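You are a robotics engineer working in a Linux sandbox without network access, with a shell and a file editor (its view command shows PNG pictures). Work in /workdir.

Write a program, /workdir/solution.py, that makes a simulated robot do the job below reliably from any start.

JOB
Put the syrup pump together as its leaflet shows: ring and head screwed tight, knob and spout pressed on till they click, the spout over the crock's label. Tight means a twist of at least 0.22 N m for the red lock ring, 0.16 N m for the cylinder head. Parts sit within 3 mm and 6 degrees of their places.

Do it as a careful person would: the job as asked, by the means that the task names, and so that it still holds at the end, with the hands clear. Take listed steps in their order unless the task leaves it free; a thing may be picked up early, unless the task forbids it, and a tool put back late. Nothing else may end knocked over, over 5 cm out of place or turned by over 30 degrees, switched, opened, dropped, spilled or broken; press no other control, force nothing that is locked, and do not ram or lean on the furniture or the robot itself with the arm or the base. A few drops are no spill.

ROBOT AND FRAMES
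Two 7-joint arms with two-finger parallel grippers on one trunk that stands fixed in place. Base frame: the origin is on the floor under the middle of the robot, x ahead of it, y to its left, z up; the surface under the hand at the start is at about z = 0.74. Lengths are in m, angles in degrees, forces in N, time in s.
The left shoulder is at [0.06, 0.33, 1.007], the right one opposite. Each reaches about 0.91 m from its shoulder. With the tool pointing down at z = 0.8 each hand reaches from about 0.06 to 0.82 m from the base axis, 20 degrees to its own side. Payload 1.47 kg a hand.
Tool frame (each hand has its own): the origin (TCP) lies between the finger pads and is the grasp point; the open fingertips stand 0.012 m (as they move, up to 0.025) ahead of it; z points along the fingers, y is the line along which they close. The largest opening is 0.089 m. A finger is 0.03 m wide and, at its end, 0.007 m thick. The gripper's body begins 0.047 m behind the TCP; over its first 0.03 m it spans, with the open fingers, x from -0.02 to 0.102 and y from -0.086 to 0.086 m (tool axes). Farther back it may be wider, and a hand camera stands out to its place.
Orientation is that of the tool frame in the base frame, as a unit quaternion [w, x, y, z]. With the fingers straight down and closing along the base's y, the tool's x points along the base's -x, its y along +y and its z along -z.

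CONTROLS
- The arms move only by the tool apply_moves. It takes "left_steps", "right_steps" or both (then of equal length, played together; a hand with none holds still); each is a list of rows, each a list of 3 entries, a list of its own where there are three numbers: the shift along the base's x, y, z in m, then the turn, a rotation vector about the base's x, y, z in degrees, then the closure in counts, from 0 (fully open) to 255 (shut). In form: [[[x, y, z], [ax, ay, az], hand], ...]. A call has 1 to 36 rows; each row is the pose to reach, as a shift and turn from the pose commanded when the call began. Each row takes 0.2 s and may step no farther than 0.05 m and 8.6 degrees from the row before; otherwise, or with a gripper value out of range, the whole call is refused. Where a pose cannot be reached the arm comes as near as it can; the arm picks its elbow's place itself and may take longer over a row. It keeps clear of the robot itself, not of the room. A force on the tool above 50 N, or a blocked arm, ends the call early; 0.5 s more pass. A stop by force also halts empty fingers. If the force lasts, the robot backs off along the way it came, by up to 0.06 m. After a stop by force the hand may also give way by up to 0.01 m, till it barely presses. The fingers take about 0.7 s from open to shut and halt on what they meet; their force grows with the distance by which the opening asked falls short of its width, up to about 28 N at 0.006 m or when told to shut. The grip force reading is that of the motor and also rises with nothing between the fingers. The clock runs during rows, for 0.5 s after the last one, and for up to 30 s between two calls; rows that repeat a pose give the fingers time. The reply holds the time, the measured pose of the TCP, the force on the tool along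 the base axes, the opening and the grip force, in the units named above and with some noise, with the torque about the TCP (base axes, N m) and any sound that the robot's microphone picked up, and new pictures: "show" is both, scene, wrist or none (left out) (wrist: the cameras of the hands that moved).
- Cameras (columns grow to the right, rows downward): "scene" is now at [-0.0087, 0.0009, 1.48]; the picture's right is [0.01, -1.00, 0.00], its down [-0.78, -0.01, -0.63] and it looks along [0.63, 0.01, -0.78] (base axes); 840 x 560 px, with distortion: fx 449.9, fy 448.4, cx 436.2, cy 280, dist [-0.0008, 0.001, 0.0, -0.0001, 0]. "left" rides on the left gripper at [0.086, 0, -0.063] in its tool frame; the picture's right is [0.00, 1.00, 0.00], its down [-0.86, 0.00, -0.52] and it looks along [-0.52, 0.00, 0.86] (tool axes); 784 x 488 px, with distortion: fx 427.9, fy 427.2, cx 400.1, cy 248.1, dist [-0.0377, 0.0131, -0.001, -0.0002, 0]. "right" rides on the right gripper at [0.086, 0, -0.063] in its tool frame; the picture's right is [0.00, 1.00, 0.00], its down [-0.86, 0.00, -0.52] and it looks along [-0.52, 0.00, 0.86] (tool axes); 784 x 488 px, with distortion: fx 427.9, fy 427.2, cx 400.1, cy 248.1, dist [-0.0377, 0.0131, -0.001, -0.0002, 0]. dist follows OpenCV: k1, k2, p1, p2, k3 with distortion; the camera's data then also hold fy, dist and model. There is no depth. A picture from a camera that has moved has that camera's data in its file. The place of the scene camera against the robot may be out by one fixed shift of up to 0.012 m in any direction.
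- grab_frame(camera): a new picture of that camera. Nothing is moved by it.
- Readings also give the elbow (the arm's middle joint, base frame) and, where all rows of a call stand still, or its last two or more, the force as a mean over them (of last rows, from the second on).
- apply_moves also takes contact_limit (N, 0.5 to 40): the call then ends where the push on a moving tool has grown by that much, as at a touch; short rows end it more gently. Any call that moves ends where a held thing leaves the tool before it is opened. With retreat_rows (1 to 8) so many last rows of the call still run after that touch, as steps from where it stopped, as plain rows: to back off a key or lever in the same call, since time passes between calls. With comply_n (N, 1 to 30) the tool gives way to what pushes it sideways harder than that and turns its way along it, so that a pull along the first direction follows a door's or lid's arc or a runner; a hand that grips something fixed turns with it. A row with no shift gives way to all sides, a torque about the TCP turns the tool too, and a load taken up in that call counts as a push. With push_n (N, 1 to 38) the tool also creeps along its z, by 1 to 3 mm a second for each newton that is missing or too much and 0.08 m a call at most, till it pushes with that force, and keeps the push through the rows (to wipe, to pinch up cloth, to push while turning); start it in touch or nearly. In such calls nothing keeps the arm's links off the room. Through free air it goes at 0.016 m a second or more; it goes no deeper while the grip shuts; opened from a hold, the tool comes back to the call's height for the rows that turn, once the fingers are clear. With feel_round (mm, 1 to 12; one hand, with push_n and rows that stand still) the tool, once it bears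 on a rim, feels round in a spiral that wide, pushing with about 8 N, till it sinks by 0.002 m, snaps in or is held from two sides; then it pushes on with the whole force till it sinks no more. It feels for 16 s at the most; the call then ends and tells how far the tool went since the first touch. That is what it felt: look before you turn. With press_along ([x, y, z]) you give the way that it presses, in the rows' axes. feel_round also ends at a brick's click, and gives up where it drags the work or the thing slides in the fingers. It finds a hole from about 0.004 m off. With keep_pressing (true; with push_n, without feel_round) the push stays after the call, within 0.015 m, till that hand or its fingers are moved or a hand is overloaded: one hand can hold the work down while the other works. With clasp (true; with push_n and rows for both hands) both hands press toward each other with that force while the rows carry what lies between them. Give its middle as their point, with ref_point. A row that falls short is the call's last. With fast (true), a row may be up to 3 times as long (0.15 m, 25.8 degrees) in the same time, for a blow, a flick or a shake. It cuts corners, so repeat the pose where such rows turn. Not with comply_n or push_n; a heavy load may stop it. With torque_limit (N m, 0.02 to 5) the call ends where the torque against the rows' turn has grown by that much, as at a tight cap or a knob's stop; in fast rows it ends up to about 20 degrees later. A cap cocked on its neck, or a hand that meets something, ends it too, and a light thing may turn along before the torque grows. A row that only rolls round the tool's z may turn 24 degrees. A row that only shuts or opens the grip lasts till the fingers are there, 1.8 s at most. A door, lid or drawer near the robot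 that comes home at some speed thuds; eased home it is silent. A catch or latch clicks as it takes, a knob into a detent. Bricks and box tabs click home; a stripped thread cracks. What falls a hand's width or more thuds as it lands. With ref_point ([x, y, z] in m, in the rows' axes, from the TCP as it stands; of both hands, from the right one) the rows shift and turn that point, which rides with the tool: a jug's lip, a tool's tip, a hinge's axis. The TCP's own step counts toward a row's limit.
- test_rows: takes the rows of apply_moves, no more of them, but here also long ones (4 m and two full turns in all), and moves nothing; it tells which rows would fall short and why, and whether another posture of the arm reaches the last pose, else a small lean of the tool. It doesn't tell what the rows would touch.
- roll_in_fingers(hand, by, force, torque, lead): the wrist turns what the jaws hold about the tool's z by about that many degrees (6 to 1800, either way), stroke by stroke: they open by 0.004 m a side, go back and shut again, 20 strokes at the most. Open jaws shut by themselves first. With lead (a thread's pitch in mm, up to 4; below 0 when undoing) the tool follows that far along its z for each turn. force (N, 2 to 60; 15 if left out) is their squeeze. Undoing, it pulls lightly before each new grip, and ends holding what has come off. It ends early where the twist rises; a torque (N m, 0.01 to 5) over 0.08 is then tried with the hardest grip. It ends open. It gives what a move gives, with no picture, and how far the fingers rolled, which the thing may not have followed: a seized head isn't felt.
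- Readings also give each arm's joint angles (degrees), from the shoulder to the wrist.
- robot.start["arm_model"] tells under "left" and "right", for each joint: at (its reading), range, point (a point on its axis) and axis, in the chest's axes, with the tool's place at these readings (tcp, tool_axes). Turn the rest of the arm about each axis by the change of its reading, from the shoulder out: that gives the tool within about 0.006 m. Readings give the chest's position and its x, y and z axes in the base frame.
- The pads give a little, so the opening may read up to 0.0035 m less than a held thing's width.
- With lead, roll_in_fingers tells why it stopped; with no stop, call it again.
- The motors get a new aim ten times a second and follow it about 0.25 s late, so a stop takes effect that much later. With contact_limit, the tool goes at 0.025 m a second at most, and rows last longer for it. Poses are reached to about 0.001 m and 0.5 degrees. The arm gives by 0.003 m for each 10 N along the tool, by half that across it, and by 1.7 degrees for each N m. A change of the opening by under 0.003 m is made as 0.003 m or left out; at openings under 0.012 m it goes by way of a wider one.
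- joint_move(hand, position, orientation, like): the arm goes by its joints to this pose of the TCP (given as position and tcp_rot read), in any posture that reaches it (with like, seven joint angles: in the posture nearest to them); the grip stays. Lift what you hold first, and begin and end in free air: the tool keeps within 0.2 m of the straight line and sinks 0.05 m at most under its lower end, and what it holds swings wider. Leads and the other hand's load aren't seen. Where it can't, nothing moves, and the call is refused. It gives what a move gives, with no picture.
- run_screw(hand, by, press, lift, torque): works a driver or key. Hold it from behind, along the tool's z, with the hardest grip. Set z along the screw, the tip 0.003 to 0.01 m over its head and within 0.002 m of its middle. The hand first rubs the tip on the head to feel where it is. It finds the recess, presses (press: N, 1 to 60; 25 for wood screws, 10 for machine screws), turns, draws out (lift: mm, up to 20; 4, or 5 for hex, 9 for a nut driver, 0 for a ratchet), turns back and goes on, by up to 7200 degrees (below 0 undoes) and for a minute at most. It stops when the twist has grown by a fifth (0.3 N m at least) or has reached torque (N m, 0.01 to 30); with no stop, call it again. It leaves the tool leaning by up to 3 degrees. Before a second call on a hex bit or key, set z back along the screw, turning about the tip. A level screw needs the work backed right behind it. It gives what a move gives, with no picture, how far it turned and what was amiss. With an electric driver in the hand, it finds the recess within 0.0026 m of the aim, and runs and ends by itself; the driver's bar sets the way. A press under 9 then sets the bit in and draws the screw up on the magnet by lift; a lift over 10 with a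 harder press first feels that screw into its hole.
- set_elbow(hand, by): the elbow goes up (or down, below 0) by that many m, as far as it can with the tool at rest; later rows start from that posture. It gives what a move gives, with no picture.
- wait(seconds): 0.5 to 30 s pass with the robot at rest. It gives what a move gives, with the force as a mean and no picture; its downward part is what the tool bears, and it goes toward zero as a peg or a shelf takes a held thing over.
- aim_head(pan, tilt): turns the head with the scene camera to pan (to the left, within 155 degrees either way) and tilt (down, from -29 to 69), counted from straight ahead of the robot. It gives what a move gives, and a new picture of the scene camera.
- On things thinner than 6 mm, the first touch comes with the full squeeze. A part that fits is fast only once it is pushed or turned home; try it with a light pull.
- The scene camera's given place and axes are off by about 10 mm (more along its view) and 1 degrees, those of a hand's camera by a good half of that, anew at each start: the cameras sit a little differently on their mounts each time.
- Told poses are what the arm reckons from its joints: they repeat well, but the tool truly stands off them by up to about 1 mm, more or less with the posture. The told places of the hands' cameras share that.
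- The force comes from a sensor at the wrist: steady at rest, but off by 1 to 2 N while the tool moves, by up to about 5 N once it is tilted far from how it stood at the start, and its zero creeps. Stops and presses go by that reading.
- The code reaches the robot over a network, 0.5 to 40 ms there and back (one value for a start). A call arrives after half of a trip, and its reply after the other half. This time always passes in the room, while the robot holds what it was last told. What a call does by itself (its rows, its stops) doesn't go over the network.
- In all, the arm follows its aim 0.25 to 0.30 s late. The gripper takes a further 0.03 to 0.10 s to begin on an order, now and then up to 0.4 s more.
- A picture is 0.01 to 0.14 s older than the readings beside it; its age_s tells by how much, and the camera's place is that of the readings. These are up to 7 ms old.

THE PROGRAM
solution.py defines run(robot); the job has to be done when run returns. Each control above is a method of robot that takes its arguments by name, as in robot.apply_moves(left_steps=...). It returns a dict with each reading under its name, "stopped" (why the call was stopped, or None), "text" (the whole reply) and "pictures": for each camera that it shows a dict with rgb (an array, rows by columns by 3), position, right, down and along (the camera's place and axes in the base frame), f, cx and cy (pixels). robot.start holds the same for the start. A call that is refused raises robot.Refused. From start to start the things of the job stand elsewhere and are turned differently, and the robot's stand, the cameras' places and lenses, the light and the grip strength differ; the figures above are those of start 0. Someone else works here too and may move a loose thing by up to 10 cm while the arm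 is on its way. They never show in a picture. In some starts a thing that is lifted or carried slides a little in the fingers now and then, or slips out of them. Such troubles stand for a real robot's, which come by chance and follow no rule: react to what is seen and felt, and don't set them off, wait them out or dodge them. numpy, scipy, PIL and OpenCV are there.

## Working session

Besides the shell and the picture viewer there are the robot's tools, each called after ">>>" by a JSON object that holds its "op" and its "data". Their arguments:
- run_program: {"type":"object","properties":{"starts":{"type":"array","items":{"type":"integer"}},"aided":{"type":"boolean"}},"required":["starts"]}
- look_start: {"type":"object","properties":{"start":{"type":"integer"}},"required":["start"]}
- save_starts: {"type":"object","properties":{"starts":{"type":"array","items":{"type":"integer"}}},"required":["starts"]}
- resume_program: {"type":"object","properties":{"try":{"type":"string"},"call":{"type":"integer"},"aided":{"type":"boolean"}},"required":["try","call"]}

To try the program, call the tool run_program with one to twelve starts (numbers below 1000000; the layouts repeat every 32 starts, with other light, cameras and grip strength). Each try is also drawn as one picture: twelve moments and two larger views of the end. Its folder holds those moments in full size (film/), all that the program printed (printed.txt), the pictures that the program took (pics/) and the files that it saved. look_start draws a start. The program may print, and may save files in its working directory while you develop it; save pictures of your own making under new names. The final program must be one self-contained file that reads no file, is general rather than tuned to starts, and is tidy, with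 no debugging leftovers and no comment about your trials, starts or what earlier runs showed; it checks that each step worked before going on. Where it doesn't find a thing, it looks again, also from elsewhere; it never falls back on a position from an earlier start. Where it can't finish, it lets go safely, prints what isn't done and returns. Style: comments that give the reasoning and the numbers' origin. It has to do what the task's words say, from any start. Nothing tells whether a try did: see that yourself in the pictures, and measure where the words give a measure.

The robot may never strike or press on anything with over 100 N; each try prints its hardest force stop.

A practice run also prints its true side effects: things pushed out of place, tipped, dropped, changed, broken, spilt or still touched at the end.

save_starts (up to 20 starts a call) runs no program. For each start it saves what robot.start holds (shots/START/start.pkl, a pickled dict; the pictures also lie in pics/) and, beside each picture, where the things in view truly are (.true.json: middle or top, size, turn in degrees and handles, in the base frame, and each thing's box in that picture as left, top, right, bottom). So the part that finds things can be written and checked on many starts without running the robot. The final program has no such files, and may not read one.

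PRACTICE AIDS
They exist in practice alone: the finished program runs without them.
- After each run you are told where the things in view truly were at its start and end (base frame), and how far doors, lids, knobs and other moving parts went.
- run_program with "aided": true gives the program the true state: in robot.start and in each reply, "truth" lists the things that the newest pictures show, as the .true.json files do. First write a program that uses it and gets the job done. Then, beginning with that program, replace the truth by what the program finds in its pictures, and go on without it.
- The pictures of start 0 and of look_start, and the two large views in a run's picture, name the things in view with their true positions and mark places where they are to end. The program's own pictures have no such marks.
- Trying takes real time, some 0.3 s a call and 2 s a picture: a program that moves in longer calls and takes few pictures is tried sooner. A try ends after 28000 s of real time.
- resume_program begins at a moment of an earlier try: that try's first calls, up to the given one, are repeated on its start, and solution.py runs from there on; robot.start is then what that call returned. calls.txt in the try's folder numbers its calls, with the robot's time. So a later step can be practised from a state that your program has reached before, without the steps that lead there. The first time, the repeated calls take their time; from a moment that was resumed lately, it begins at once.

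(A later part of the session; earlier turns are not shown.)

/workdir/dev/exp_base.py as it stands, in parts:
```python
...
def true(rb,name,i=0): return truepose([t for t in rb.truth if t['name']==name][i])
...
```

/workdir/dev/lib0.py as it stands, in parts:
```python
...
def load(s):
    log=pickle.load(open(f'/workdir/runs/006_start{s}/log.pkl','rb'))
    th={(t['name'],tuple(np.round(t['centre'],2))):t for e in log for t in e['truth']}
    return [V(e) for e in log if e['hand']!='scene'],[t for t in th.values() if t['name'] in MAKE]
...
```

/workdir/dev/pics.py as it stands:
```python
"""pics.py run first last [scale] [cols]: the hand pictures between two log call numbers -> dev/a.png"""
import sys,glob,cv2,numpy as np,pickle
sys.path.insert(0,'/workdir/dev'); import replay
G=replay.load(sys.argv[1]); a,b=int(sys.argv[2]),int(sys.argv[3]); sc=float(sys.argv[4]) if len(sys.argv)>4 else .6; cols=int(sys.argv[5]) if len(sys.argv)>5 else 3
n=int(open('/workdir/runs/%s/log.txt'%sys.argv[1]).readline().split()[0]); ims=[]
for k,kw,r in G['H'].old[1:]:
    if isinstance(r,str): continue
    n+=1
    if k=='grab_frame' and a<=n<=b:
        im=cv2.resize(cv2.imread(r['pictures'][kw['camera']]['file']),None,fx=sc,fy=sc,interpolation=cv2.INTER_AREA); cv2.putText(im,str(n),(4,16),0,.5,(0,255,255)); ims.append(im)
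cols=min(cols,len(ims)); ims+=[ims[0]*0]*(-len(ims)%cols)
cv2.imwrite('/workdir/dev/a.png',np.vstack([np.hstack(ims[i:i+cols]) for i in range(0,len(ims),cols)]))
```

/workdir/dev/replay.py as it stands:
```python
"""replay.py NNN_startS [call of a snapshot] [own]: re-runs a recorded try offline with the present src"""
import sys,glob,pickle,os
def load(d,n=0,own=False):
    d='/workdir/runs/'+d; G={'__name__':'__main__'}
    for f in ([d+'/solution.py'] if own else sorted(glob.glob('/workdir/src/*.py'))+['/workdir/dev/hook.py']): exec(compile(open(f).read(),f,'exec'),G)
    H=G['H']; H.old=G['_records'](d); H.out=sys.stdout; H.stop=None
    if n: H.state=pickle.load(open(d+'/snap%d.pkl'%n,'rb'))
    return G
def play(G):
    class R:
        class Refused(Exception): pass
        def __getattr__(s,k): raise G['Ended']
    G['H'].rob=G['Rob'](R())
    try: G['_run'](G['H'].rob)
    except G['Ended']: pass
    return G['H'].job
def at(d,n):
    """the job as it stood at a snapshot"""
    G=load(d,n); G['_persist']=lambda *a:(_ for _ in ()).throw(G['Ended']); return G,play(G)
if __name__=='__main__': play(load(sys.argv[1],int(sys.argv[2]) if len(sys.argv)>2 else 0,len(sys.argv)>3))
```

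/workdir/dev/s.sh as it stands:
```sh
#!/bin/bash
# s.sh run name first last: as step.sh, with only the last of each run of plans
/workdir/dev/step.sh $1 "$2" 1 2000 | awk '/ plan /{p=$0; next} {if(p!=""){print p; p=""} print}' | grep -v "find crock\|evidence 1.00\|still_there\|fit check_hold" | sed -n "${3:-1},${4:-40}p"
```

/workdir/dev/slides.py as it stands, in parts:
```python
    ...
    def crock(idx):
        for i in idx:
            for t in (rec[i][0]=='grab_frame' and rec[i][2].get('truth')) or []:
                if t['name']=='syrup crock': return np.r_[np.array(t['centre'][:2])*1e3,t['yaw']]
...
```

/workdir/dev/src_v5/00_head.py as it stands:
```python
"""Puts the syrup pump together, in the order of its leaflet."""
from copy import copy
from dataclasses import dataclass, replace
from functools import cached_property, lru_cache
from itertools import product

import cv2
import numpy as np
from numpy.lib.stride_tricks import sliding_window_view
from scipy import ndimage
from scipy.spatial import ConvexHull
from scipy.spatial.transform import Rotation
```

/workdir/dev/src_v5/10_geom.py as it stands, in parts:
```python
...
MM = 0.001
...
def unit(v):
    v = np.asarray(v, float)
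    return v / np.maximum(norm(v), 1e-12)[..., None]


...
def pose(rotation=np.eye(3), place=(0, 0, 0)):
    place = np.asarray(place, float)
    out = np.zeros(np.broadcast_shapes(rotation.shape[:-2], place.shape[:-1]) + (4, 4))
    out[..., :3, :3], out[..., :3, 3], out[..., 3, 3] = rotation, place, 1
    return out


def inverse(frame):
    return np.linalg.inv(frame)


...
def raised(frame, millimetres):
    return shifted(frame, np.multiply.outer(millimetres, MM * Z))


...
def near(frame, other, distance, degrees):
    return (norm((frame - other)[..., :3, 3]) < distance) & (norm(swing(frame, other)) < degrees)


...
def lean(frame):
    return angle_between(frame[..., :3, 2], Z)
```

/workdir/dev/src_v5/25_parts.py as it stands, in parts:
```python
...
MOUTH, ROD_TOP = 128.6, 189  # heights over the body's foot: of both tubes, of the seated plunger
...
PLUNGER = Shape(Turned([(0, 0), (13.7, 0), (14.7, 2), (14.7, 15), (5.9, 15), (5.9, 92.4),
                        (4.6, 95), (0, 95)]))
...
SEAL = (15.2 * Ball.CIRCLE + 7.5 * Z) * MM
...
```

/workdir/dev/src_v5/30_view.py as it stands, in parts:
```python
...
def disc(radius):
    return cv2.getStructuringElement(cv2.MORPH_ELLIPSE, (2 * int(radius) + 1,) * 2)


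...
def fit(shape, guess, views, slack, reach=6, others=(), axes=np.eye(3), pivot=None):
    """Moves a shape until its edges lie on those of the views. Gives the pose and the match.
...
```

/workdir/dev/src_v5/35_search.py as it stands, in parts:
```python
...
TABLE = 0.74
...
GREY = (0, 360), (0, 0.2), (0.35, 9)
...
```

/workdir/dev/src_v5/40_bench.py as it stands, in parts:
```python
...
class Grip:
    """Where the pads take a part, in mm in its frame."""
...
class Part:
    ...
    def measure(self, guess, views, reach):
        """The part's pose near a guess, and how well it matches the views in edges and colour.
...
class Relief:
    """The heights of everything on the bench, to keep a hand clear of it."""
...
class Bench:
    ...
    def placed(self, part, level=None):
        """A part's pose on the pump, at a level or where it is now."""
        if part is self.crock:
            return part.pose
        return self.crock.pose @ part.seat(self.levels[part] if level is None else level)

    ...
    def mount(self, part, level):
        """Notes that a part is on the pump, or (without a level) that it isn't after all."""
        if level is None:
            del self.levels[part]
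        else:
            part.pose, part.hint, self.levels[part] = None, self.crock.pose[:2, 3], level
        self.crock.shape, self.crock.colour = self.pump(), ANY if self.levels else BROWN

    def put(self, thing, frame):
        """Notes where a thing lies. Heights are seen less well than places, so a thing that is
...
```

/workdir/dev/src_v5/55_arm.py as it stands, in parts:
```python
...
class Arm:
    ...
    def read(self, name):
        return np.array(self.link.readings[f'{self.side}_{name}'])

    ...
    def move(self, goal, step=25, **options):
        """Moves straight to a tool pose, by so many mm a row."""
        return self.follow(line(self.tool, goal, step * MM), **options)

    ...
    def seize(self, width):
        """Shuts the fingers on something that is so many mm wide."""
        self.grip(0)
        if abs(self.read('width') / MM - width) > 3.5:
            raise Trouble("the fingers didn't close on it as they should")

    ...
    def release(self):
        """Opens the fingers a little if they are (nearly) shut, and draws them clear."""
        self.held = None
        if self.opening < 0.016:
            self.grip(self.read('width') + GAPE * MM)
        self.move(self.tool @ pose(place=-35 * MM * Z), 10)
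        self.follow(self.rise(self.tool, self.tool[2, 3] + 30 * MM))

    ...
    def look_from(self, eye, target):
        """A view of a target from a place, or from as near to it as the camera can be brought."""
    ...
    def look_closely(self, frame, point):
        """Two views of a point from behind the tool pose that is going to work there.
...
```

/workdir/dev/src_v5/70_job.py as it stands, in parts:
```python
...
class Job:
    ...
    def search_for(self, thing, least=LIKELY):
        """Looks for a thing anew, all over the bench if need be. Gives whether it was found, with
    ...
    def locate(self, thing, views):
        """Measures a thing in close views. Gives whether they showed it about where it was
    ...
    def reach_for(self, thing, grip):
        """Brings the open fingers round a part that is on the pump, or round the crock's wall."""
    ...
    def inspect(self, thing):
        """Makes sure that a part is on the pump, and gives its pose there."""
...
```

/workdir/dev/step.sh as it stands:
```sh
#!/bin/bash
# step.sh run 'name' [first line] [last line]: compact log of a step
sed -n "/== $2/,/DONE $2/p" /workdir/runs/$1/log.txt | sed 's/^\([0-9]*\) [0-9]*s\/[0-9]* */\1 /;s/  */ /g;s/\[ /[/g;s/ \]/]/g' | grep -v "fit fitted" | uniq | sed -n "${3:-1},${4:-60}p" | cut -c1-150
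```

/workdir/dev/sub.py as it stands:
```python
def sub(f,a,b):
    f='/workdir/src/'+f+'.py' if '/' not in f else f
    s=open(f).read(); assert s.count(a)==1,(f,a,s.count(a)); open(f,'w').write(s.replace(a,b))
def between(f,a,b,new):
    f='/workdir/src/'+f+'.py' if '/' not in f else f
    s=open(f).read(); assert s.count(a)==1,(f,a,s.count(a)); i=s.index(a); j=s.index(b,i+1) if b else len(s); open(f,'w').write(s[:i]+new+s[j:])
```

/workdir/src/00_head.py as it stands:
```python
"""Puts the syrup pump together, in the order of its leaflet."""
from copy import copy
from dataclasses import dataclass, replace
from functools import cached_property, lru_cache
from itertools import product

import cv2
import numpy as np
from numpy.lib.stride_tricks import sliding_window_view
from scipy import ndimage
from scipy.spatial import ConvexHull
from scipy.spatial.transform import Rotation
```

```bash
cd /workdir; export OMP_NUM_THREADS=1 OPENBLAS_NUM_THREADS=1; cat dev/sub.py; cat dev/mk.sh; cat > /tmp/e.py <<'E'
import sys; sys.path.insert(0,'/workdir/dev')
from sub import sub,between
# plunger
sub('40_bench',"rubs=9, sealed","rubs=13, sealed")
sub('70_job',"raised(end, -9 - 0.6 * part.rubs), 5 + part.rubs)","raised(end, -9 - 0.7 * part.rubs), 5 + part.rubs)")
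sub('70_job',"raised(tool, -9 - 0.6 * part.rubs), 3 + part.rubs, 1.5)","raised(tool, -9 - 0.7 * part.rubs), 3 + part.rubs, 1.5)")
sub('70_job',"""            return guess, 1
        frame, match = fit(thing.sketch""","""            return guess, 1
        if thing is bench.plunger:  # it can lean by some 7 degrees, about its seal
            return fit(PLUNGER, guess, views, (5, 5, 0.02, 1, 1, 1), 14, rest, pivot=SEAL.mean(0))
        frame, match = fit(thing.sketch""")
sub('70_job',"""        self.bench.mount(part, part.home)
        self.inspect(part)
""","""        self.bench.mount(part, part.home)
        for _ in range(3):
            if lean(self.inspect(part)) < 2.5:
                break
            self.straighten(part)
""")
sub('70_job','''    def stroke(self, part, axis):''','''    def straighten(self, part):
        """Sets a part upright that leans in its place."""
        grip = part.grips[-1]
        arm = self.reach_for(part, grip)
        arm.seize(grip.width)
        arm.move(self.bench.placed(part) @ self.plan.grasp, 2, contact_limit=8)
        arm.release()

    def stroke(self, part, axis):''')
sub('70_job',"        if self.search_for(thing):\n            self.bench.mount","        if self.search_for(thing, CLEAR):\n            self.bench.mount")
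sub('70_job',"best[1] > (SURE + LIKELY) / 2:","best[1] > CLEAR:")
sub('40_bench',"""# Matches: what only the right thing gives, what others seldom give, and the least that it gives.
SURE, LIKELY, FAINT = 0.38, 0.29, 0.2""","""# Matches: what a wrong thing never gives, hardly ever, seldom, and the least that the right one does.
SURE, CLEAR, LIKELY, FAINT = 0.38, 0.335, 0.29, 0.2""")
# spring
sub('70_job',"""        if match < FAINT:
            thing.not_at +=""","""        if thing.sketch:  # the spring matches nearly as well a few coils farther along its axis
            frame, match = max((thing.measure(frame @ pose(place=coils * 6.6 * MM * Z), views, 6)
                                for coils in range(-3, 4)), key=lambda one: one[1])
        if match < FAINT:
            thing.not_at +=""")
sub('70_job',"""            if not self.locate(part, arm.look_closely(first.pick, part.middle)):
                continue""","""            views = []
            if part.sketch and lean(part.pose) > 12:  # from the grasp it is only seen end on
                views = [arm.look_from(part.middle + 0.2 * unit(Z - part.pose[:3, 0]), part.middle)]
            if not self.locate(part, views + arm.look_closely(first.pick, part.middle)):
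                continue""")
# slide
between('70_job',"""        if best is None:
            return
        arm = self.reach_for(*handle)""","    def make_plan","""        for _ in range(2):  # the crock may rock, or turn in the fingers, and so lag behind
            now = self.crock.pose
            if best is None or near(now, best, 12 * MM, 10):
                return
            arm = self.reach_for(*handle)
            if not near(self.crock.pose, now, 6 * MM, 4):  # someone has moved it meanwhile
                return arm.release()
            arm.seize(handle[1].width)
            hold = inverse(arm.tool) @ self.crock.pose
            arm.move(best @ inverse(hold), 4, contact_limit=12)
            self.bench.put(self.crock, arm.tool @ hold)
            arm.release()
            self.inspect(handle[0])

""")
# grips
sub('40_bench',"""    tipped: float = 0  # degrees by which all this is turned about the part's y
""","""    tipped: float = 0  # degrees by which all this is turned about the part's y
    sides: tuple = (15, 10, 20, 6, 24, 3.5)  # how far the contact may lie from the pad's side edge
""")
sub('60_grasp',"if grip.corner else (15, 10, 20, 6, 24, 3.5):","if grip.corner else grip.sides:")
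sub('40_bench',"""push=replace(by_tube, at=(11, 0)), clicks=True, rests=(108, -108), leans=(0,),
                 round=False)]""","""push=replace(by_tube, at=(11, 0), sides=(15,)), clicks=True, rests=(108, -108),
                 leans=(0,), round=False)]""")
sub('60_grasp',"0 if part.round else np.inf","0 if part.round and not grip.tipped else np.inf")
sub('40_bench','''@dataclass(eq=False)
class Part:''','''def by_faces(thickness, radius):
    """The grip for a disc that stands on its rim, if a neighbour leaves no room for another."""
    return Grip(thickness, 0.4 * radius, 2 - radius, (thickness / 2, 0), (90, 270), tipped=-90)


@dataclass(eq=False)
class Part:''')
sub('40_bench',"""[Grip(26, 7, 2)], entry=ROD_TOP, loose=height,
                   home=height, rests""","""[Grip(26, 7, 2), by_faces(12, 13)], entry=ROD_TOP,
                   loose=height, home=height, rests""")
sub('40_bench',"""[Grip(55, 7, 2)], loose=103, home=97, torque=0.22,
                 leans""","""[Grip(55, 7, 2), by_faces(12, 27)], loose=103, home=97,
                 torque=0.22, leans""")
sub('40_bench',"""HEAD, GREY, [Grip(50, 11, 6.5), Grip(50, 5, 16)],
                 entry=ROD_TOP - 14, loose=123, home=117, torque=0.16, leans=(15,), halfway=(90,)),""","""HEAD, GREY,
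                 [Grip(50, 11, 6.5), Grip(50, 5, 16), by_faces(17, 25)], entry=ROD_TOP - 14,
                 loose=123, home=117, torque=0.16, leans=(15,), halfway=(90,)),""")
sub('40_bench',"""[Grip(40, 17, -6), Grip(40, 15, 26)], entry=ROD_TOP,
                 loose=178.5,""","""[Grip(40, 17, -6), Grip(40, 15, 26), by_faces(27, 20)],
                 entry=ROD_TOP, loose=178.5,""")
E
python /tmp/e.py; awk 'length>100' src/*.py; grep -n "def search_freely" -A48 src/35_search.py
```

```text
def sub(f,a,b):
    f='/workdir/src/'+f+'.py' if '/' not in f else f
    s=open(f).read(); assert s.count(a)==1,(f,a,s.count(a)); open(f,'w').write(s.replace(a,b))
def between(f,a,b,new):
    f='/workdir/src/'+f+'.py' if '/' not in f else f
    s=open(f).read(); assert s.count(a)==1,(f,a,s.count(a)); i=s.index(a); j=s.index(b,i+1) if b else len(s); open(f,'w').write(s[:i]+new+s[j:])
#!/bin/bash
# mk.sh final | mk.sh dev ["python statements"]
cd /workdir
if [ "$1" = final ]; then cat src/*.py > solution.py; else cat src/*.py dev/hook.py > solution.py; echo "$2" >> solution.py; fi
python -c "
import os; os.chdir('/tmp'); exec(open('/workdir/solution.py').read())"
# Matches: what a wrong thing never gives, hardly ever, seldom, and the least that the right one does.
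126:def search_freely(part, views, bears, low, high):
127-    """As search, for a part that has fallen and may lie on anything, in any attitude.
128-
129-    There are too many such poses to try them all. So a crowd of random ones climbs toward more
130-    votes by random steps; from stage to stage the crowd is thinned and the votes get sharper.
131-    For points on the part and a play, bears tells whether it could lie so.
132-    """
133-    shape, chance = part.shape, np.random.default_rng(views[0].rgb.sum())
134-    low, high = np.r_[low[:2], TABLE], np.r_[high[:2], TABLE + 0.18]  # the body on the crock's rim
135-
136-    def tally(poses, maps):
137-        total = 0
138-        for view, votes in zip(views, maps):
139-            pixels, bearing = Pattern(part.sketch or shape).pixels(
140-                view, carry(poses, shape.middle), poses[:, :3, :3])
141-            column, row = np.int32(pixels / 2 + 1.5).T
142-            index = np.ravel_multi_index((bearing.T, row, column), votes.shape, mode='clip')
143-            total += votes.take(index[:-1]).sum(0, dtype=int)
144-        return total
145-
146-    middles = low + (high - low) * chance.random((200000, 3)) ** [1, 1, 2]  # most falls end low
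147-    poses = pose(Rotation.random(len(middles), chance).as_matrix(), middles)
148-    poses = poses @ pose(place=-shape.middle)
149-    for crowd, rounds, blur in ((6000, 40, 3.5), (2500, 70, 1.8), (400, 150, 1)):
150-        maps = [edge_votes(view, part.colour, blur * view.scale((low + high) / 2), 1)
151-                for view in views]
152-        scores = np.concatenate([tally(some, maps) for some in np.array_split(poses, 50)])
153-        kept = np.argsort(-scores)[:crowd]
154-        poses, scores = poses[kept], scores[kept]
155-        for _ in range(rounds):
156-            # Steps along a few of the part's own axes keep those of its edges that already fit.
157-            steps = chance.normal(size=(len(kept), 6)) * (chance.random((len(kept), 6)) < 0.45)
158-            steps *= blur * MM * np.exp(chance.uniform(-0.5, 2, (len(kept), 1)))
159-            turns = Rotation.from_rotvec(steps[:, :3] / (0.6 * shape.reach)).as_matrix()
160-            pivots = chance.choice(shape.skin, len(kept))
161-            tried = poses @ pose(turns, pivots + steps[:, 3:]) @ pose(place=-pivots)
162-            votes, middles = tally(tried, maps), carry(tried, shape.middle)
163-            better = (votes > scores) & np.all((middles > low) & (middles < high), 1)
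164-            poses[better], scores[better] = tried[better], votes[better]
165-        possible = bears(carry(poses, shape.sparse), 8 * blur * MM)
166-        if not possible.any():
167-            return []
168-        poses, scores = poses[possible], scores[possible]
169-    found, middles = [], carry(poses, shape.middle)
170-    while len(found) < 10 and scores.max() > 0:
171-        best = np.argmax(scores)
172-        found.append((scores[best], poses[[best]]))
173-        parallel = angle_between(poses[:, :3, 2], poses[best, :3, 2]) < 20
174-        scores[parallel & (norm(middles - middles[best]) < 8 * MM)] = 0
```

```bash
cd /workdir; export OMP_NUM_THREADS=1 OPENBLAS_NUM_THREADS=1; python - <<'E'
import sys; sys.path.insert(0,'/workdir/dev')
from sub import sub
sub('40_bench',"# Matches: what a wrong thing never gives, hardly ever, seldom, and the least that the right one does.","# Matches that a wrong thing gives never, hardly ever and seldom; the least that the right one gives.".replace("; the least that the right one gives","; the right one's least"))
E
awk 'length>100' src/*.py; python dev/replay.py 039_start136 856 | tail -8 | cut -c1-150; grep -c REFUSED runs/039_start136/log.txt; sed -n 1,3p runs/039_start136/calls.txt; grep -n "" runs/039_start136/calls.txt | sed -n '870,882p' | cut -c1-100
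```

```text
909 1534s/163   plan w12 18.0 right pad[12.  0. 22.] pick hd-97 ln22 place hd-180 ln22
909 1534s/166   plan w26 16.8 left pad[-12.  -0.  18.] pick hd90 ln0 place hd60 ln90
909 1534s/167   plan w12 8.9 left pad[-9.  0. 22.] pick hd83 ln30 place hd45 ln30
909 1534s/168   plan w26 17.8 left pad[-12.  -0.  18.] pick hd135 ln0 place hd60 ln90
909 1534s/169   plan w12 9.1 left pad[-9.  0. 22.] pick hd83 ln30 place hd90 ln30
909 1534s/171   plan w12 9.5 left pad[-9.  0. 22.] pick hd83 ln30 place hd135 ln30
909 1534s/174   plan w12 12.5 left pad[-9.  0. 22.] pick hd83 ln22 place hd180 ln22
910 1538s/181 DIVERGED wait joint_move
4
1 5.3 s joint_move
2 7.8 s joint_move
3 9.2 s apply_moves
870:870 1443.1 s apply_moves
871:871 1445.2 s apply_moves
872:872 1448.9 s apply_moves
873:873 1450.7 s joint_move
874:874 1452.8 s apply_moves
875:875 1457.4 s joint_move
876:876 1458.4 s wait
877:877 1458.5 s grab_frame
878:878 1460.4 s apply_moves
879:879 1461.4 s wait
880:880 1461.5 s grab_frame
881:881 1462.8 s apply_moves
882:882 1466.0 s joint_move
```

```bash
cd /workdir; export OMP_NUM_THREADS=1 OPENBLAS_NUM_THREADS=1; python dev/replay.py 039_start136 856 | grep -A70 "^896.*plan" | cut -c1-120 | head -60
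```

```text
896 1488s/19   plan none
896 1488s/19   bearing w22 5.8 left pad[ 0.  0. 13.] pick hd-0 ln0 place hd-0 ln0
896 1488s/21   plan none
896 1488s/22   plan none
896 1488s/24   plan none
896 1488s/25   plan none
896 1488s/27   plan none
896 1488s/28   plan none
896 1488s/30   plan none
896 1488s/31   plan none
896 1488s/32   plan none
896 1488s/34   plan none
896 1488s/35   plan none
896 1488s/37   plan none
896 1488s/39   plan none
896 1488s/40   plan none
896 1488s/41   plan none
896 1488s/43   plan none
896 1488s/44   plan none
896 1488s/46   plan none
896 1488s/47   plan none
896 1488s/49   plan none
896 1488s/50   plan none
896 1488s/52   plan none
896 1488s/53   plan none
896 1488s/54   plan none
896 1488s/56   plan none
896 1488s/57   plan none
896 1488s/59   plan none
896 1488s/60   plan none
896 1488s/62   plan none
896 1488s/63   plan none
896 1488s/65   plan none
896 1488s/79   plan w12 18.0 right pad[12.  0. 22.] pick hd-97 ln22 place hd-180 ln22
896 1488s/81   plan w26 16.9 left pad[-12.  -0.  18.] pick hd90 ln0 place hd60 ln90
896 1488s/82   plan w12 8.9 left pad[-9.  0. 22.] pick hd83 ln30 place hd45 ln30
896 1488s/84   plan w26 17.9 left pad[-12.  -0.  18.] pick hd135 ln0 place hd60 ln90
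896 1488s/85   plan w12 9.0 left pad[ 9.  0. 22.] pick hd-97 ln30 place hd-90 ln30
896 1488s/87   plan w12 9.0 left pad[ 9.  0. 22.] pick hd-97 ln30 place hd-45 ln30
896 1488s/90   plan w12 8.8 left pad[ 9.  0. 22.] pick hd-97 ln30 place hd-0 ln30
896 1488s/92   plan w26 16.9 left pad[-12.  -0.  18.] pick hd90 ln0 place hd-105 ln90
898 1521s/97 TROUBLE collar the arm didn't get there @ assemble take approach look_closely go
collar: the arm didn't get there
909 1534s/99   find crock m0.48 [0.617 0.146 0.791] hd179.7 ln0.0 err[ 2.4 -0.1  0.5] true hd-179 ln0
909 1534s/99 == collar
909 1534s/101   plan none
909 1534s/101   bearing w22 5.7 left pad[ 0.  0. 13.] pick hd-0 ln0 place hd-0 ln0
909 1534s/103   plan none
909 1534s/104   plan none
909 1534s/106   plan none
909 1534s/107   plan none
909 1534s/108   plan none
909 1534s/110   plan none
909 1534s/111   plan none
909 1534s/113   plan none
909 1534s/114   plan none
909 1534s/116   plan none
909 1534s/117   plan none
909 1534s/119   plan none
909 1534s/120   plan none
```

```bash
cd /workdir; dev/mk.sh dev "H.resume=('039_start136',856,'left')"
```

```text
(no output)
```

>>> {"op": "resume_program", "data": {"try": "039_start136", "call": 873, "aided": true}}

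```text
start 136: the program ran to its end; ended at 3087 s after 1216 calls; force stops 0; side effects: ru nut1 tipped; ru nut1 was pushed out of place; picture: runs/040_start136/film.png
truly, at the start (base frame, m): syrup crock middle [0.659, 0.147, 0.79], turned -88.0 degrees; pump body middle [0.696, 0.303, 0.804], turned -90.0 degrees; crock cover middle [0.684, 0.459, 0.748], turned -103.0 degrees; large valve ball middle [0.512, 0.213, 0.749], turned 165.0 degrees; small valve ball middle [0.788, 0.189, 0.746], turned 123.0 degrees; pump spring middle [0.764, -0.162, 0.772], turned -30.0 degrees; plunger middle [0.785, 0.138, 0.787], turned -171.0 degrees; portion collar middle [0.496, -0.155, 0.746], turned 24.0 degrees; portion collar middle [0.488, -0.094, 0.746], turned -74.0 degrees; red lock ring middle [0.537, 0.324, 0.746], turned -154.0 degrees; cylinder head middle [0.527, 0.439, 0.748], turned -52.0 degrees; pump knob middle [0.494, 0.011, 0.753], turned 14.0 degrees; pump spout middle [0.641, -0.095, 0.775], turned -90.0 degrees; drying board middle [0.665, -0.03, 0.754], turned -90.0 degrees; crumb pan middle [0.55, -0.3, 0.749], turned -90.0 degrees; black roller middle [0.725, -0.206, 0.765], turned -90.0 degrees
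truly, at the end (base frame, m): syrup crock middle [0.619, 0.147, 0.79], turned -88.0 degrees; pump body middle [0.619, 0.146, 0.81], turned -89.0 degrees; crock cover middle [0.619, 0.145, 0.848], turned -89.0 degrees; small valve ball middle [0.57, 0.145, 0.859], turned 77.0 degrees; plunger middle [0.659, 0.147, 0.887], turned -169.0 degrees; portion collar middle [0.66, 0.146, 0.898], turned -28.0 degrees; portion collar middle [0.659, 0.146, 0.886], turned -106.0 degrees; red lock ring middle [0.659, 0.146, 0.849], turned -85.0 degrees; cylinder head middle [0.659, 0.146, 0.872], turned 11.0 degrees; pump knob middle [0.494, 0.011, 0.753], turned 14.0 degrees; pump spout middle [0.641, -0.095, 0.775], turned -90.0 degrees; brass thumb nut middle [0.486, -0.503, 0.748], turned 114.0 degrees; brass thumb nut middle [0.53, -0.442, 0.748], turned -90.0 degrees; green nozzle cap middle [0.53, -0.567, 0.75], turned -90.0 degrees; batter nozzle middle [0.53, -0.635, 0.769], turned -90.0 degrees; nozzle holder middle [0.53, -0.635, 0.753], turned -90.0 degrees
collar: it slipped out of the fingers
collar: it doesn't go in
collar: it doesn't go in
collar: it doesn't go in
collar: it doesn't go in
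collar: it slipped out of the fingers
collar: it doesn't go in
Not done: collar, knob, spout
```

```bash
cd /workdir; export OMP_NUM_THREADS=1 OPENBLAS_NUM_THREADS=1; dev/s.sh 040_start136 collar 1 50 | cut -c1-140
```

```text
868 == collar
879 find collar m0.00 none
890 find collar m0.00 none
890 find collar m0.13 [0.603 0.081 0.851] hd90.7 ln60.4 err[-55.4 -65.3 -35.] true hd164 ln0
901 find collar m0.21 [0.888 0.195 0.754] hd28.9 ln80.7 err[230.3 48.6 -132.3] true hd164 ln0
901 find collar m0.22 [0.884 0.18 0.791] hd49.1 ln52.9 err[226.3 33.6 -95.2] true hd164 ln0
914 find collar m0.04 [0.717 0.564 0.752] hd84.8 ln31.0 err[58.7 418.1 -134.1] true hd164 ln0
914 find collar m0.29 [0.662 0.209 0.85] hd-89.6 ln58.8 err[4.2 63.1 -36.1] true hd164 ln0
927 find collar m0.19 [0.889 0.188 0.753] hd23.6 ln89.4 err[231.4 41.6 -133.] true hd164 ln0
927 find collar m0.15 [0.88 0.211 0.801] hd-157.9 ln88.7 err[222.4 65. -85.] true hd164 ln0
938 find collar m0.00 none
951 find collar m0.00 none
963 find collar m0.33 [0.53 -0.444 0.75] hd10.5 ln0.0 err[33.8 -288.6 3.6] true hd-66 ln0
963 find collar m0.34 [0.529 -0.442 0.751] hd6.2 ln10.6 err[33.4 -287.5 5.5] true hd-66 ln0
963 plan w26 9.0 right pad[-11. 0. 21.] pick hd-8 ln20 place hd46 ln30
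969 measure collar m0.19 [0.529 -0.442 0.752] hd-4.2 ln10.6 err[33.4 -287.5 6.3] true hd-66 ln0
969 find collar m0.26 [0.53 -0.504 0.753] hd26.5 ln0.0 err[33.9 -349. 6.6] true hd-66 ln0
982 find collar m0.33 [0.53 -0.506 0.749] hd151.4 ln0.0 err[34. -350.7 3.1] true hd-66 ln0
982 find collar m0.35 [0.53 -0.505 0.752] hd-168.2 ln12.8 err[34.1 -349.8 5.7] true hd-66 ln0
982 plan w26 10.7 right pad[-11. 0. 21.] pick hd-141 ln20 place hd46 ln30
991 measure collar m0.25 [0.53 -0.505 0.752] hd-168.7 ln9.3 err[34.1 -349.7 6.2] true hd-66 ln0
991 find collar m0.24 [0.53 -0.504 0.75] hd-10.5 ln3.6 err[33.9 -349. 3.8] true hd-66 ln0
991 plan w26 10.0 right pad[-11. 0. 21.] pick hd-113 ln26 place hd31 ln30
996 touches take False [0.3 0.5 -0.6] [0.4 0.3 0.1]
998 taken w 0.0273 27.9
1000 STOP stopped (right hand): the held thing left the tool; the commanded pose is now the measured one
1000 HEARD thud
1000 TROUBLE collar it slipped out of the fingers @ assemble put_on aim look_closely go swing_over
1012 == collar
1026 find collar m0.40 [0.483 -0.499 0.748] hd-29.7 ln24.2 err[-13.3 -343.7 2.3] true hd-66 ln0
1026 find collar m0.42 [0.483 -0.499 0.745] hd-18.5 ln7.6 err[-13.2 -343.8 -0.5] true hd-66 ln0
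1026 plan w26 16.7 right pad[-11. 0. 21.] pick hd-47 ln24 place hd46 ln30
1026 bearing w22 6.3 left pad[0. 0. 13.] pick hd1 ln0 place hd1 ln0
1026 plan w26 16.7 right pad[-11. 0. 21.] pick hd-47 ln24 place hd46 ln30
1034 measure collar m0.31 [0.483 -0.499 0.746] hd-73.5 ln9.7 err[-13.4 -344. -0.3] true hd-66 ln0
1034 find collar m0.35 [0.482 -0.499 0.748] hd30.4 ln25.6 err[-13.9 -344.2 1.9] true hd-66 ln0
1034 plan w26 19.2 right pad[-11. 0. 21.] pick hd30 ln4 place hd46 ln30
1040 plan w26 18.6 right pad[-11. 0. 21.] pick hd30 ln4 place hd46 ln30
1047 measure collar m0.32 [0.482 -0.499 0.747] hd36.6 ln28.7 err[-13.8 -344.3 0.9] true hd-66 ln0
1047 find collar m0.32 [0.482 -0.499 0.747] hd35.7 ln29.7 err[-13.8 -344.3 1.] true hd-66 ln0
1047 plan w26 18.5 right pad[-11. 0. 21.] pick hd37 ln1 place hd46 ln30
1051 plan w26 18.3 right pad[-11. 0. 21.] pick hd37 ln1 place hd46 ln30
1058 measure collar m0.31 [0.482 -0.5 0.747] hd39.0 ln32.0 err[-13.8 -344.7 0.6] true hd-66 ln0
1058 find collar m0.32 [0.483 -0.499 0.746] hd49.2 ln0.0 err[-13.1 -343.7 -0.1] true hd-66 ln0
1058 plan w26 18.6 right pad[-11. 0. 21.] pick hd39 ln2 place hd46 ln30
1062 plan w26 18.4 right pad[-11. 0. 21.] pick hd39 ln2 place hd46 ln30
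1069 measure collar m0.29 [0.482 -0.499 0.746] hd35.0 ln32.4 err[-13.9 -344.4 0.3] true hd-66 ln0
1069 find collar m0.33 [0.483 -0.499 0.746] hd27.5 ln0.0 err[-12.9 -343.6 -0.1] true hd-66 ln0
1069 plan w26 16.3 right pad[-11. 0. 21.] pick hd-63 ln30 place hd46 ln30
1076 touches take False [-0.2 0.5 -0.4] [0.3 0.9 -0.7]
```

```bash
cd /workdir; export OMP_NUM_THREADS=1 OPENBLAS_NUM_THREADS=1; sed -n 1,75p src/30_view.py; python dev/pics.py 040_start136 963 969 1 2
```

```text
# ---------------------------------------------------------------------------------------------
# Pictures, and fitting shapes to their edges
# ---------------------------------------------------------------------------------------------

BEARINGS = 8  # directions into which edges are sorted


def told_camera(picture):
    axes = np.transpose([picture['right'], picture['down'], picture['along']])
    return pose(Rotation.from_matrix(axes).as_matrix(), picture['position'])


def sample(image, pixels):
    return cv2.remap(image, pixels.astype(np.float32), None, cv2.INTER_CUBIC)


def disc(radius):
    return cv2.getStructuringElement(cv2.MORPH_ELLIPSE, (2 * int(radius) + 1,) * 2)


class View:
    """A picture, freed of distortion, with the pose of its camera."""

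    def __init__(self, picture, camera, tool=None, opening=None, grey=(1, 1, 1)):
        self.focal = np.array([picture['f'], picture['fy']])
        self.centre = np.array([picture['cx'], picture['cy']])
        lens = np.vstack([np.c_[np.diag(self.focal), self.centre], Z])
        self.rgb = cv2.undistort(picture['rgb'], lens, np.asarray(picture['dist'], float))
        self.camera, self.eye, self.tool, self.grey = camera, camera[:3, 3], tool, np.float32(grey)
        self.open = np.pad(np.ones(np.array(self.rgb.shape[:2]) - 10, np.uint8), 5)
        if tool is not None:
            for box in finger_boxes(opening):
                self.blind(carry(tool, box_corners(box)), 3)

    def from_tool(self):
        """The same view in the frame of the tool, where a held thing stands still."""
        view = copy(self)
        view.camera = inverse(self.tool) @ self.camera
        view.eye = view.camera[:3, 3]
        return view

    def blind(self, points, margin):
        """Leaves out the part of the picture that these points span, and some pixels round it."""
        hull = cv2.convexHull(self.project(points).astype(np.int32))
        cv2.fillConvexPoly(self.open, hull, 0)
        cv2.polylines(self.open, [hull], True, 0, 2 * margin)

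    def project(self, points):
        local = (points - self.eye) @ self.camera[:3, :3]
        return local[..., :2] / np.maximum(local[..., 2:], 0.01) * self.focal + self.centre

    def scale(self, points):
        """Pixels for each metre across the view, at these points."""
        return self.focal[0] / np.maximum((points - self.eye) @ self.camera[:3, 2], 0.01)

    def at(self, image, pixels):
        """The values of an image of this view at the nearest pixels."""
        index = np.clip(pixels + 0.5, 0, np.array(self.open.shape[::-1]) - 1).astype(int)
        return image[index[..., 1], index[..., 0]]

    def sees(self, points, others=()):
        """Which points are in the picture, and hidden by none of the other (shape, pose)."""
        seen = self.at(self.open, self.project(points)) > 0
        for shape, frame in others:
            back = inverse(frame)
            seen[seen] = ~shape.hides(carry(back, points[seen]), carry(back, self.eye))
        return seen

    def across(self, points, directions):
        """The normals, in the picture, of edges that run in these directions."""
        along = self.project(points + directions * 1e-4) - self.project(points)
        return unit(along)[:, ::-1] * [1, -1]

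    def outline(self, shape, frame, others=()):
        """The visible edges of a shape: points, normals in the picture and lengths in pixels."""
```

View /workdir/dev/a.png

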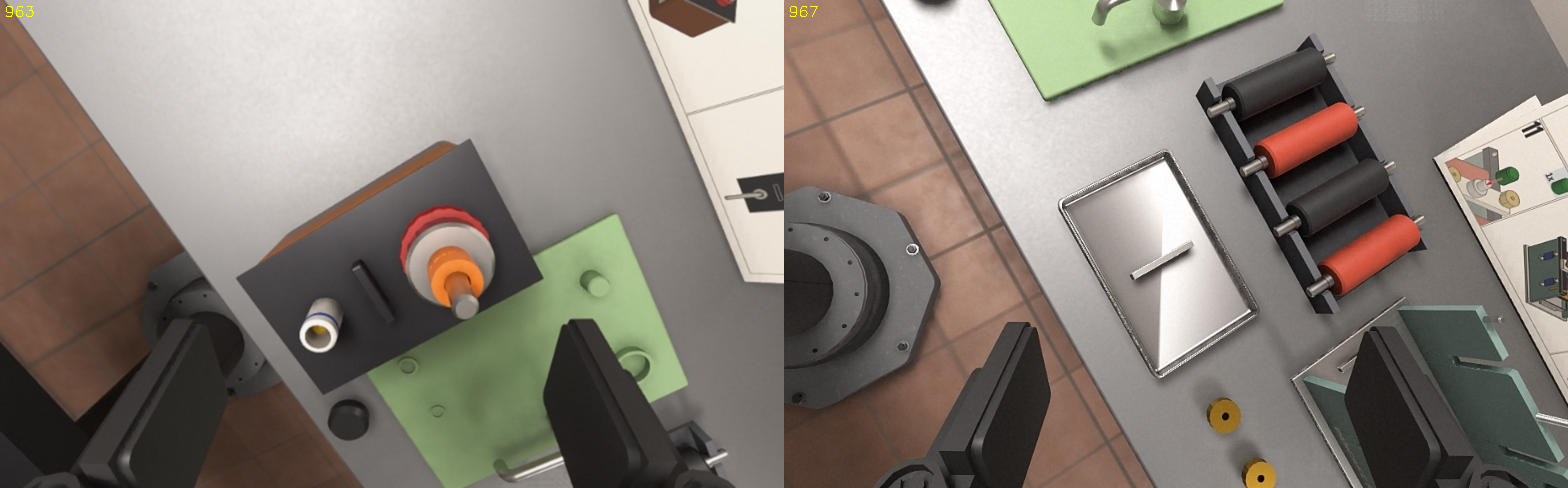

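```bash
cd /workdir; export OMP_NUM_THREADS=1 OPENBLAS_NUM_THREADS=1; grep -n "ORANGE\|YELLOW" -B2 -A3 src/00_head.py src/10_geom.py src/30_view.py src/35_search.py | head -30; grep -n "def coloured" -B8 -A14 src/30_view.py; ls shots | wc -l; python - <<'E'
import json,glob,collections
c=collections.defaultdict(set); sz={}
for f in glob.glob('/workdir/shots/*/pics/*.true.json'):
    j=json.load(open(f)); j=j if isinstance(j,list) else j.get('things',j)
    for t in j: c[t['name']].add(int(f.split('/')[3])%32); sz[t['name']]=t.get('size')
for k,v in sorted(c.items(),key=lambda x:-len(x[1])): print(k,len(v),sz[k],end='; ')
E
```

```text
src/35_search.py-7-# Colours as ranges of hue (degrees), saturation and brightness (the table's is 1).
src/35_search.py-8-RED = (-20, 14), (0.28, 1), (0.3, 9)
src/35_search.py:9:ORANGE = (14, 40), (0.4, 1), (0.45, 9)
src/35_search.py-10-BROWN = (10, 36), (0.35, 1), (0.1, 1.6)
src/35_search.py:11:YELLOW = (36, 66), (0.33, 1), (0.5, 9)
src/35_search.py-12-GREEN = (70, 140), (0.09, 1), (0.3, 9)
src/35_search.py-13-BLUE = (195, 245), (0.22, 1), (0.08, 9)
src/35_search.py-14-BLACK = (0, 360), (0, 0.25), (0, 0.72)
100-        return np.quantile(norm(self.gradient[0][::4, ::4]), 0.4) + 0.2
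101-
102-    @cached_property
103-    def hsv(self):
104-        """Hue, saturation and brightness, with the camera's colour cast taken out."""
105-        even = cv2.GaussianBlur(self.rgb, (0, 0), 1) * (self.grey.min() / self.grey)
106-        return cv2.cvtColor(even.astype(np.uint8), cv2.COLOR_RGB2HSV)
107-
108:    def coloured(self, colour):
109-        """Which pixels have a colour."""
110-        (first, last), saturation, brightness = colour
111-        table = np.median(self.hsv[::8, ::8, 2])
112-        low, high = np.c_[[0, 180], np.multiply(saturation, 255), np.multiply(brightness, table)]
113-        hues = np.uint8((2 * np.arange(256) - first) % 360 <= last - first)
114-        return cv2.inRange(self.hsv, low, high) & cv2.LUT(self.hsv[..., 0], hues)
115-
116-    @cached_property
117-    def bearings(self):
118-        """For each bearing of an edge, how clearly (0 to 100) one runs there; at half size."""
119-        right, down = self.gradient
120-        xx, xy, yy = (np.einsum('ijk,ijk->ij', a, b)
121-                      for a, b in ((right, right), (right, down), (down, down)))
122-        angles = np.linspace(0, np.pi, BEARINGS, endpoint=False, dtype=np.float32)
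32
syrup crock 32 [0.1, 0.17, 0.1]; pump body 32 [0.086, 0.156, 0.129]; crock cover 32 [0.104, 0.174, 0.016]; large valve ball 32 [0.019, 0.019, 0.019]; pump spring 32 [0.028, 0.028, 0.07]; plunger 32 [0.029, 0.029, 0.095]; portion collar 32 [0.026, 0.026, 0.012]; red lock ring 32 [0.056, 0.056, 0.012]; cylinder head 32 [0.05, 0.05, 0.017]; pump knob 32 [0.04, 0.04, 0.027]; pump spout 32 [0.03, 0.094, 0.056]; small valve ball 31 [0.013, 0.013, 0.013]; drying board 29 [0.2, 0.27, 0.028]; black roller 27 [0.036, 0.036, 0.15]; crumb pan 23 [0.17, 0.11, 0.018]; red roller 6 [0.036, 0.036, 0.15]; 
```

```bash
cd /workdir; export OMP_NUM_THREADS=1 OPENBLAS_NUM_THREADS=1; cat > dev/hues.py <<'E'
import sys,glob,pickle,numpy as np,cv2,collections,os
sys.path.insert(0,'/workdir/dev'); import replay
np.set_printoptions(suppress=True,precision=2,linewidth=200)
names=collections.Counter(); A=collections.defaultdict(list)
for d in sorted(glob.glob('/workdir/runs/03[69]_*')):
    G=replay.load(os.path.basename(d)); sn=pickle.load(open(sorted(glob.glob(d+'/snap*'))[0],'rb'))
    R=collections.defaultdict(list)
    for k,kw,r in G['H'].old[1:]:
        if k!='grab_frame' or isinstance(r,str): continue
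        p=r['pictures'][kw['camera']]; grey=np.float32(sn['arms'][kw['camera']=='right'][1]); im=None
        for t in r.get('truth') or []:
            names[t['name'],tuple(t.get('size',()))]+=1
            if t['name'] in('portion collar','brass thumb nut','small valve ball','red lock ring') and len(R[t['name']])<25:
                if im is None:
                    im=cv2.imread(p['file'])[:,:,::-1]; im=cv2.cvtColor((cv2.GaussianBlur(im,(0,0),1)*(grey.min()/grey)).astype(np.uint8),cv2.COLOR_RGB2HSV)
                b=t.get('box') or t.get('boxes'); b=b[kw['camera']] if isinstance(b,dict) else b
                l,u,rr,dd=np.maximum(np.int32(b),0); px=im[u:dd,l:rr].reshape(-1,3).astype(float); h=(px[:,0]*2+60)%360-60
                ok=(px[:,1]>.35*255)&(h<70)&(h>-25)
                if ok.size and ok.mean()>.4: R[t['name']].append(np.median(h[ok]))
    for k,v in R.items():
        if v: A[k].append(np.percentile(v,[10,50,90]))
for k,v in A.items(): v=np.array(v); print(k,'\n',v.T.round())
print(names.keys())
E
python dev/hues.py
```

```text
Traceback (most recent call last):
  File "/workdir/dev/hues.py", line 17, in <module>
    l,u,rr,dd=np.maximum(np.int32(b),0); px=im[u:dd,l:rr].reshape(-1,3).astype(float); h=(px[:,0]*2+60)%360-60
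                         ~~~~~~~~^^^
TypeError: int() argument must be a string, a bytes-like object or a real number, not 'NoneType'
```

```bash
cd /workdir; export OMP_NUM_THREADS=1 OPENBLAS_NUM_THREADS=1; python - <<'E'
s=open('/workdir/dev/hues.py').read()
s=s.replace("b=t.get('box') or t.get('boxes'); b=b[kw['camera']] if isinstance(b,dict) else b","q=(np.array(t['centre'])-p['position'])@np.transpose([p['right'],p['down'],p['along']]); c=q[:2]/q[2]*p['f']+[p['cx'],p['cy']]; w=(max(t['size'])/2+.004)/q[2]*p['f']; b=np.r_[c-w,c+w]\n                if t['centre'][2]>.8: continue").replace("ok.mean()>.4","ok.mean()>.15")
open('/workdir/dev/hues.py','w').write(s)
E
python dev/hues.py
```

```text
small valve ball 
 [[46. 46. 46. 48. 46. 47. 44. 26. 28. 48. 46. 48. 46. 48. 45. 45. 26. 48. 48. 24. 20. 44. 46. 46.]
 [46. 46. 46. 48. 48. 48. 46. 46. 48. 48. 48. 48. 46. 48. 46. 46. 46. 48. 48. 45. 46. 46. 48. 46.]
 [48. 48. 50. 48. 49. 49. 46. 46. 50. 50. 49. 52. 48. 52. 48. 48. 46. 52. 48. 47. 46. 48. 49. 48.]]
portion collar 
 [[24. 26. 20. 21. 24. 16. 22. 22. 24. 24. 23. 24. 23. 24. 23. 24. 23. 21. 24. 21. 23. 22. 24. 24.]
 [26. 28. 24. 24. 24. 26. 24. 24. 26. 26. 26. 26. 24. 26. 26. 28. 26. 26. 26. 24. 24. 24. 28. 26.]
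 [28. 30. 26. 28. 27. 28. 26. 25. 29. 28. 26. 26. 26. 26. 29. 30. 28. 28. 26. 26. 25. 24. 31. 28.]]
red lock ring 
 [[ 0.  0.  0. -0.  0.  0. -0.  0.  0.  0.  0.  0.  0.  0.  0.  1.  0.  0.  0.  0.  0.  0.  0.  0.]
 [ 2.  2.  2.  0.  2.  0.  2.  2.  2.  0.  0.  0.  0.  0.  2.  2.  2.  2.  2.  2.  2.  2.  0.  2.]
 [ 2.  7.  6.  0.  2.  0.  2.  2.  2.  2.  2.  2.  2.  2.  2.  2.  2. 20.  2.  2.  2. 24.  2.  2.]]
brass thumb nut 
 [[38. 38. 44. 40. 38.  9. 40. 41. 40. 42. 40. 14. 40. 40. 40. 40. 40. 40. 38. 40. 40. 40.]
 [39. 40. 44. 40. 40. 31. 40. 42. 42. 42. 40. 39. 41. 40. 40. 40. 40. 41. 38. 40. 40. 40.]
 [41. 40. 44. 40. 40. 39. 40. 42. 42. 42. 40. 40. 42. 40. 40. 42. 40. 56. 40. 42. 42. 41.]]
dict_keys([('syrup crock', (0.1, 0.17, 0.1)), ('pump body', (0.086, 0.156, 0.129)), ('crock cover', (0.104, 0.174, 0.016)), ('large valve ball', (0.019, 0.019, 0.019)), ('small valve ball', (0.013, 0.013, 0.013)), ('pump spring', (0.028, 0.028, 0.07)), ('plunger', (0.029, 0.029, 0.095)), ('portion collar', (0.026, 0.026, 0.012)), ('red lock ring', (0.056, 0.056, 0.012)), ('cylinder head', (0.05, 0.05, 0.017)), ('pump knob', (0.04, 0.04, 0.027)), ('pump spout', (0.03, 0.094, 0.056)), ('black thumb nut', (0.03, 0.03, 0.032)), ('crumb pan', (0.17, 0.11, 0.018)), ('brass thumb nut', (0.028, 0.028, 0.016)), ('scratched plate', (0.14, 0.14, 0.024)), ('syrup pump leaflet', (0.42, 0.193, 0.265)), ('red roller', (0.036, 0.036, 0.15)), ('black roller', (0.036, 0.036, 0.15)), ('drying board', (0.2, 0.27, 0.028)), ('waffle baker lid', (0.153, 0.182, 0.068)), ('roller cradle', (0.24, 0.132, 0.03)), ('green nozzle cap', (0.024, 0.024, 0.02)), ('roller unit leaflet', (0.42, 0.193, 0.265)), ('batter nozzle', (0.03, 0.03, 0.048)), ('roller frame', (0.216, 0.15, 0.132)), ('waffle baker leaflet',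 (0.42, 0.193, 0.265))])
```

```bash
cd /workdir; export OMP_NUM_THREADS=1 OPENBLAS_NUM_THREADS=1; python - <<'E'
import sys; sys.path.insert(0,'/workdir/dev')
from sub import sub
sub('35_search',"ORANGE = (14, 40), (0.4, 1), (0.45, 9)","ORANGE = (14, 35), (0.4, 1), (0.45, 9)  # the brass nuts of the next bench have a hue of 40")
sub('40_bench',"""        # Foreign things that are wider than any small part are rich in chance matches.
        clutter = cv2.morphologyEx(np.uint8(self.strangers > TABLE + MM), cv2.MORPH_OPEN,
                                   disc(32 * MM / Relief.CELL))""","""        # Foreign things are rich in chance matches. A small one may be the part itself though,
        # unless it stood there before the part fell.
        clutter = cv2.morphologyEx(np.uint8(self.strangers > TABLE + MM), cv2.MORPH_OPEN,
                                   disc((10 if thing.fallen else 32) * MM / Relief.CELL))""")
E
sed -n '868,880p' runs/040_start136/calls.txt; head -5 runs/040_start136/log.txt; python - <<'E'
import pickle
with open('/workdir/runs/040_start136/rec.pkl','rb') as f:
    for i in range(4):
        k,kw,r=pickle.load(f); print(k,r['left_width'],r['left_position'],r.get('heard'),r['time_s'])
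E
```

```text
868 1442.6 s grab_frame
869 1444.8 s apply_moves
870 1445.7 s apply_moves
871 1447.9 s apply_moves
872 1450.8 s apply_moves
873 1452.8 s joint_move
874 1454.7 s apply_moves
875 1459.5 s joint_move
876 1460.5 s wait
877 1460.6 s grab_frame
878 1462.4 s apply_moves
879 1463.5 s wait
880 1463.5 s grab_frame
868 1470s/8   find crock m0.47 [0.62  0.145 0.79 ] hd-179.2 ln0.0 err[ 0.9 -2.2  0.3] true hd-179 ln0
868 1470s/8 == collar
879 1489s/9   find collar m0.00 none
879 1489s/16   find collar m0.00 none
890 1511s/17   find collar m0.00 none
start 0.0889 [0.4488, 0.29, 1.0265] None 0.0
apply_moves 0.0889 [0.6574, 0.1468, 1.0421] None 1454.7
joint_move 0.0889 [0.6342, 0.1752, 1.0166] None 1459.5
wait 0.0889 [0.6342, 0.1754, 1.0163] None 1460.5
```

```bash
cd /workdir; rm -rf runs/036_*/pics runs/037_*/pics runs/038_*/pics; df -h /workdir | tail -1; dev/mk.sh dev
```

```text
/dev/vda        252G  3.7G   78G   5% /
```

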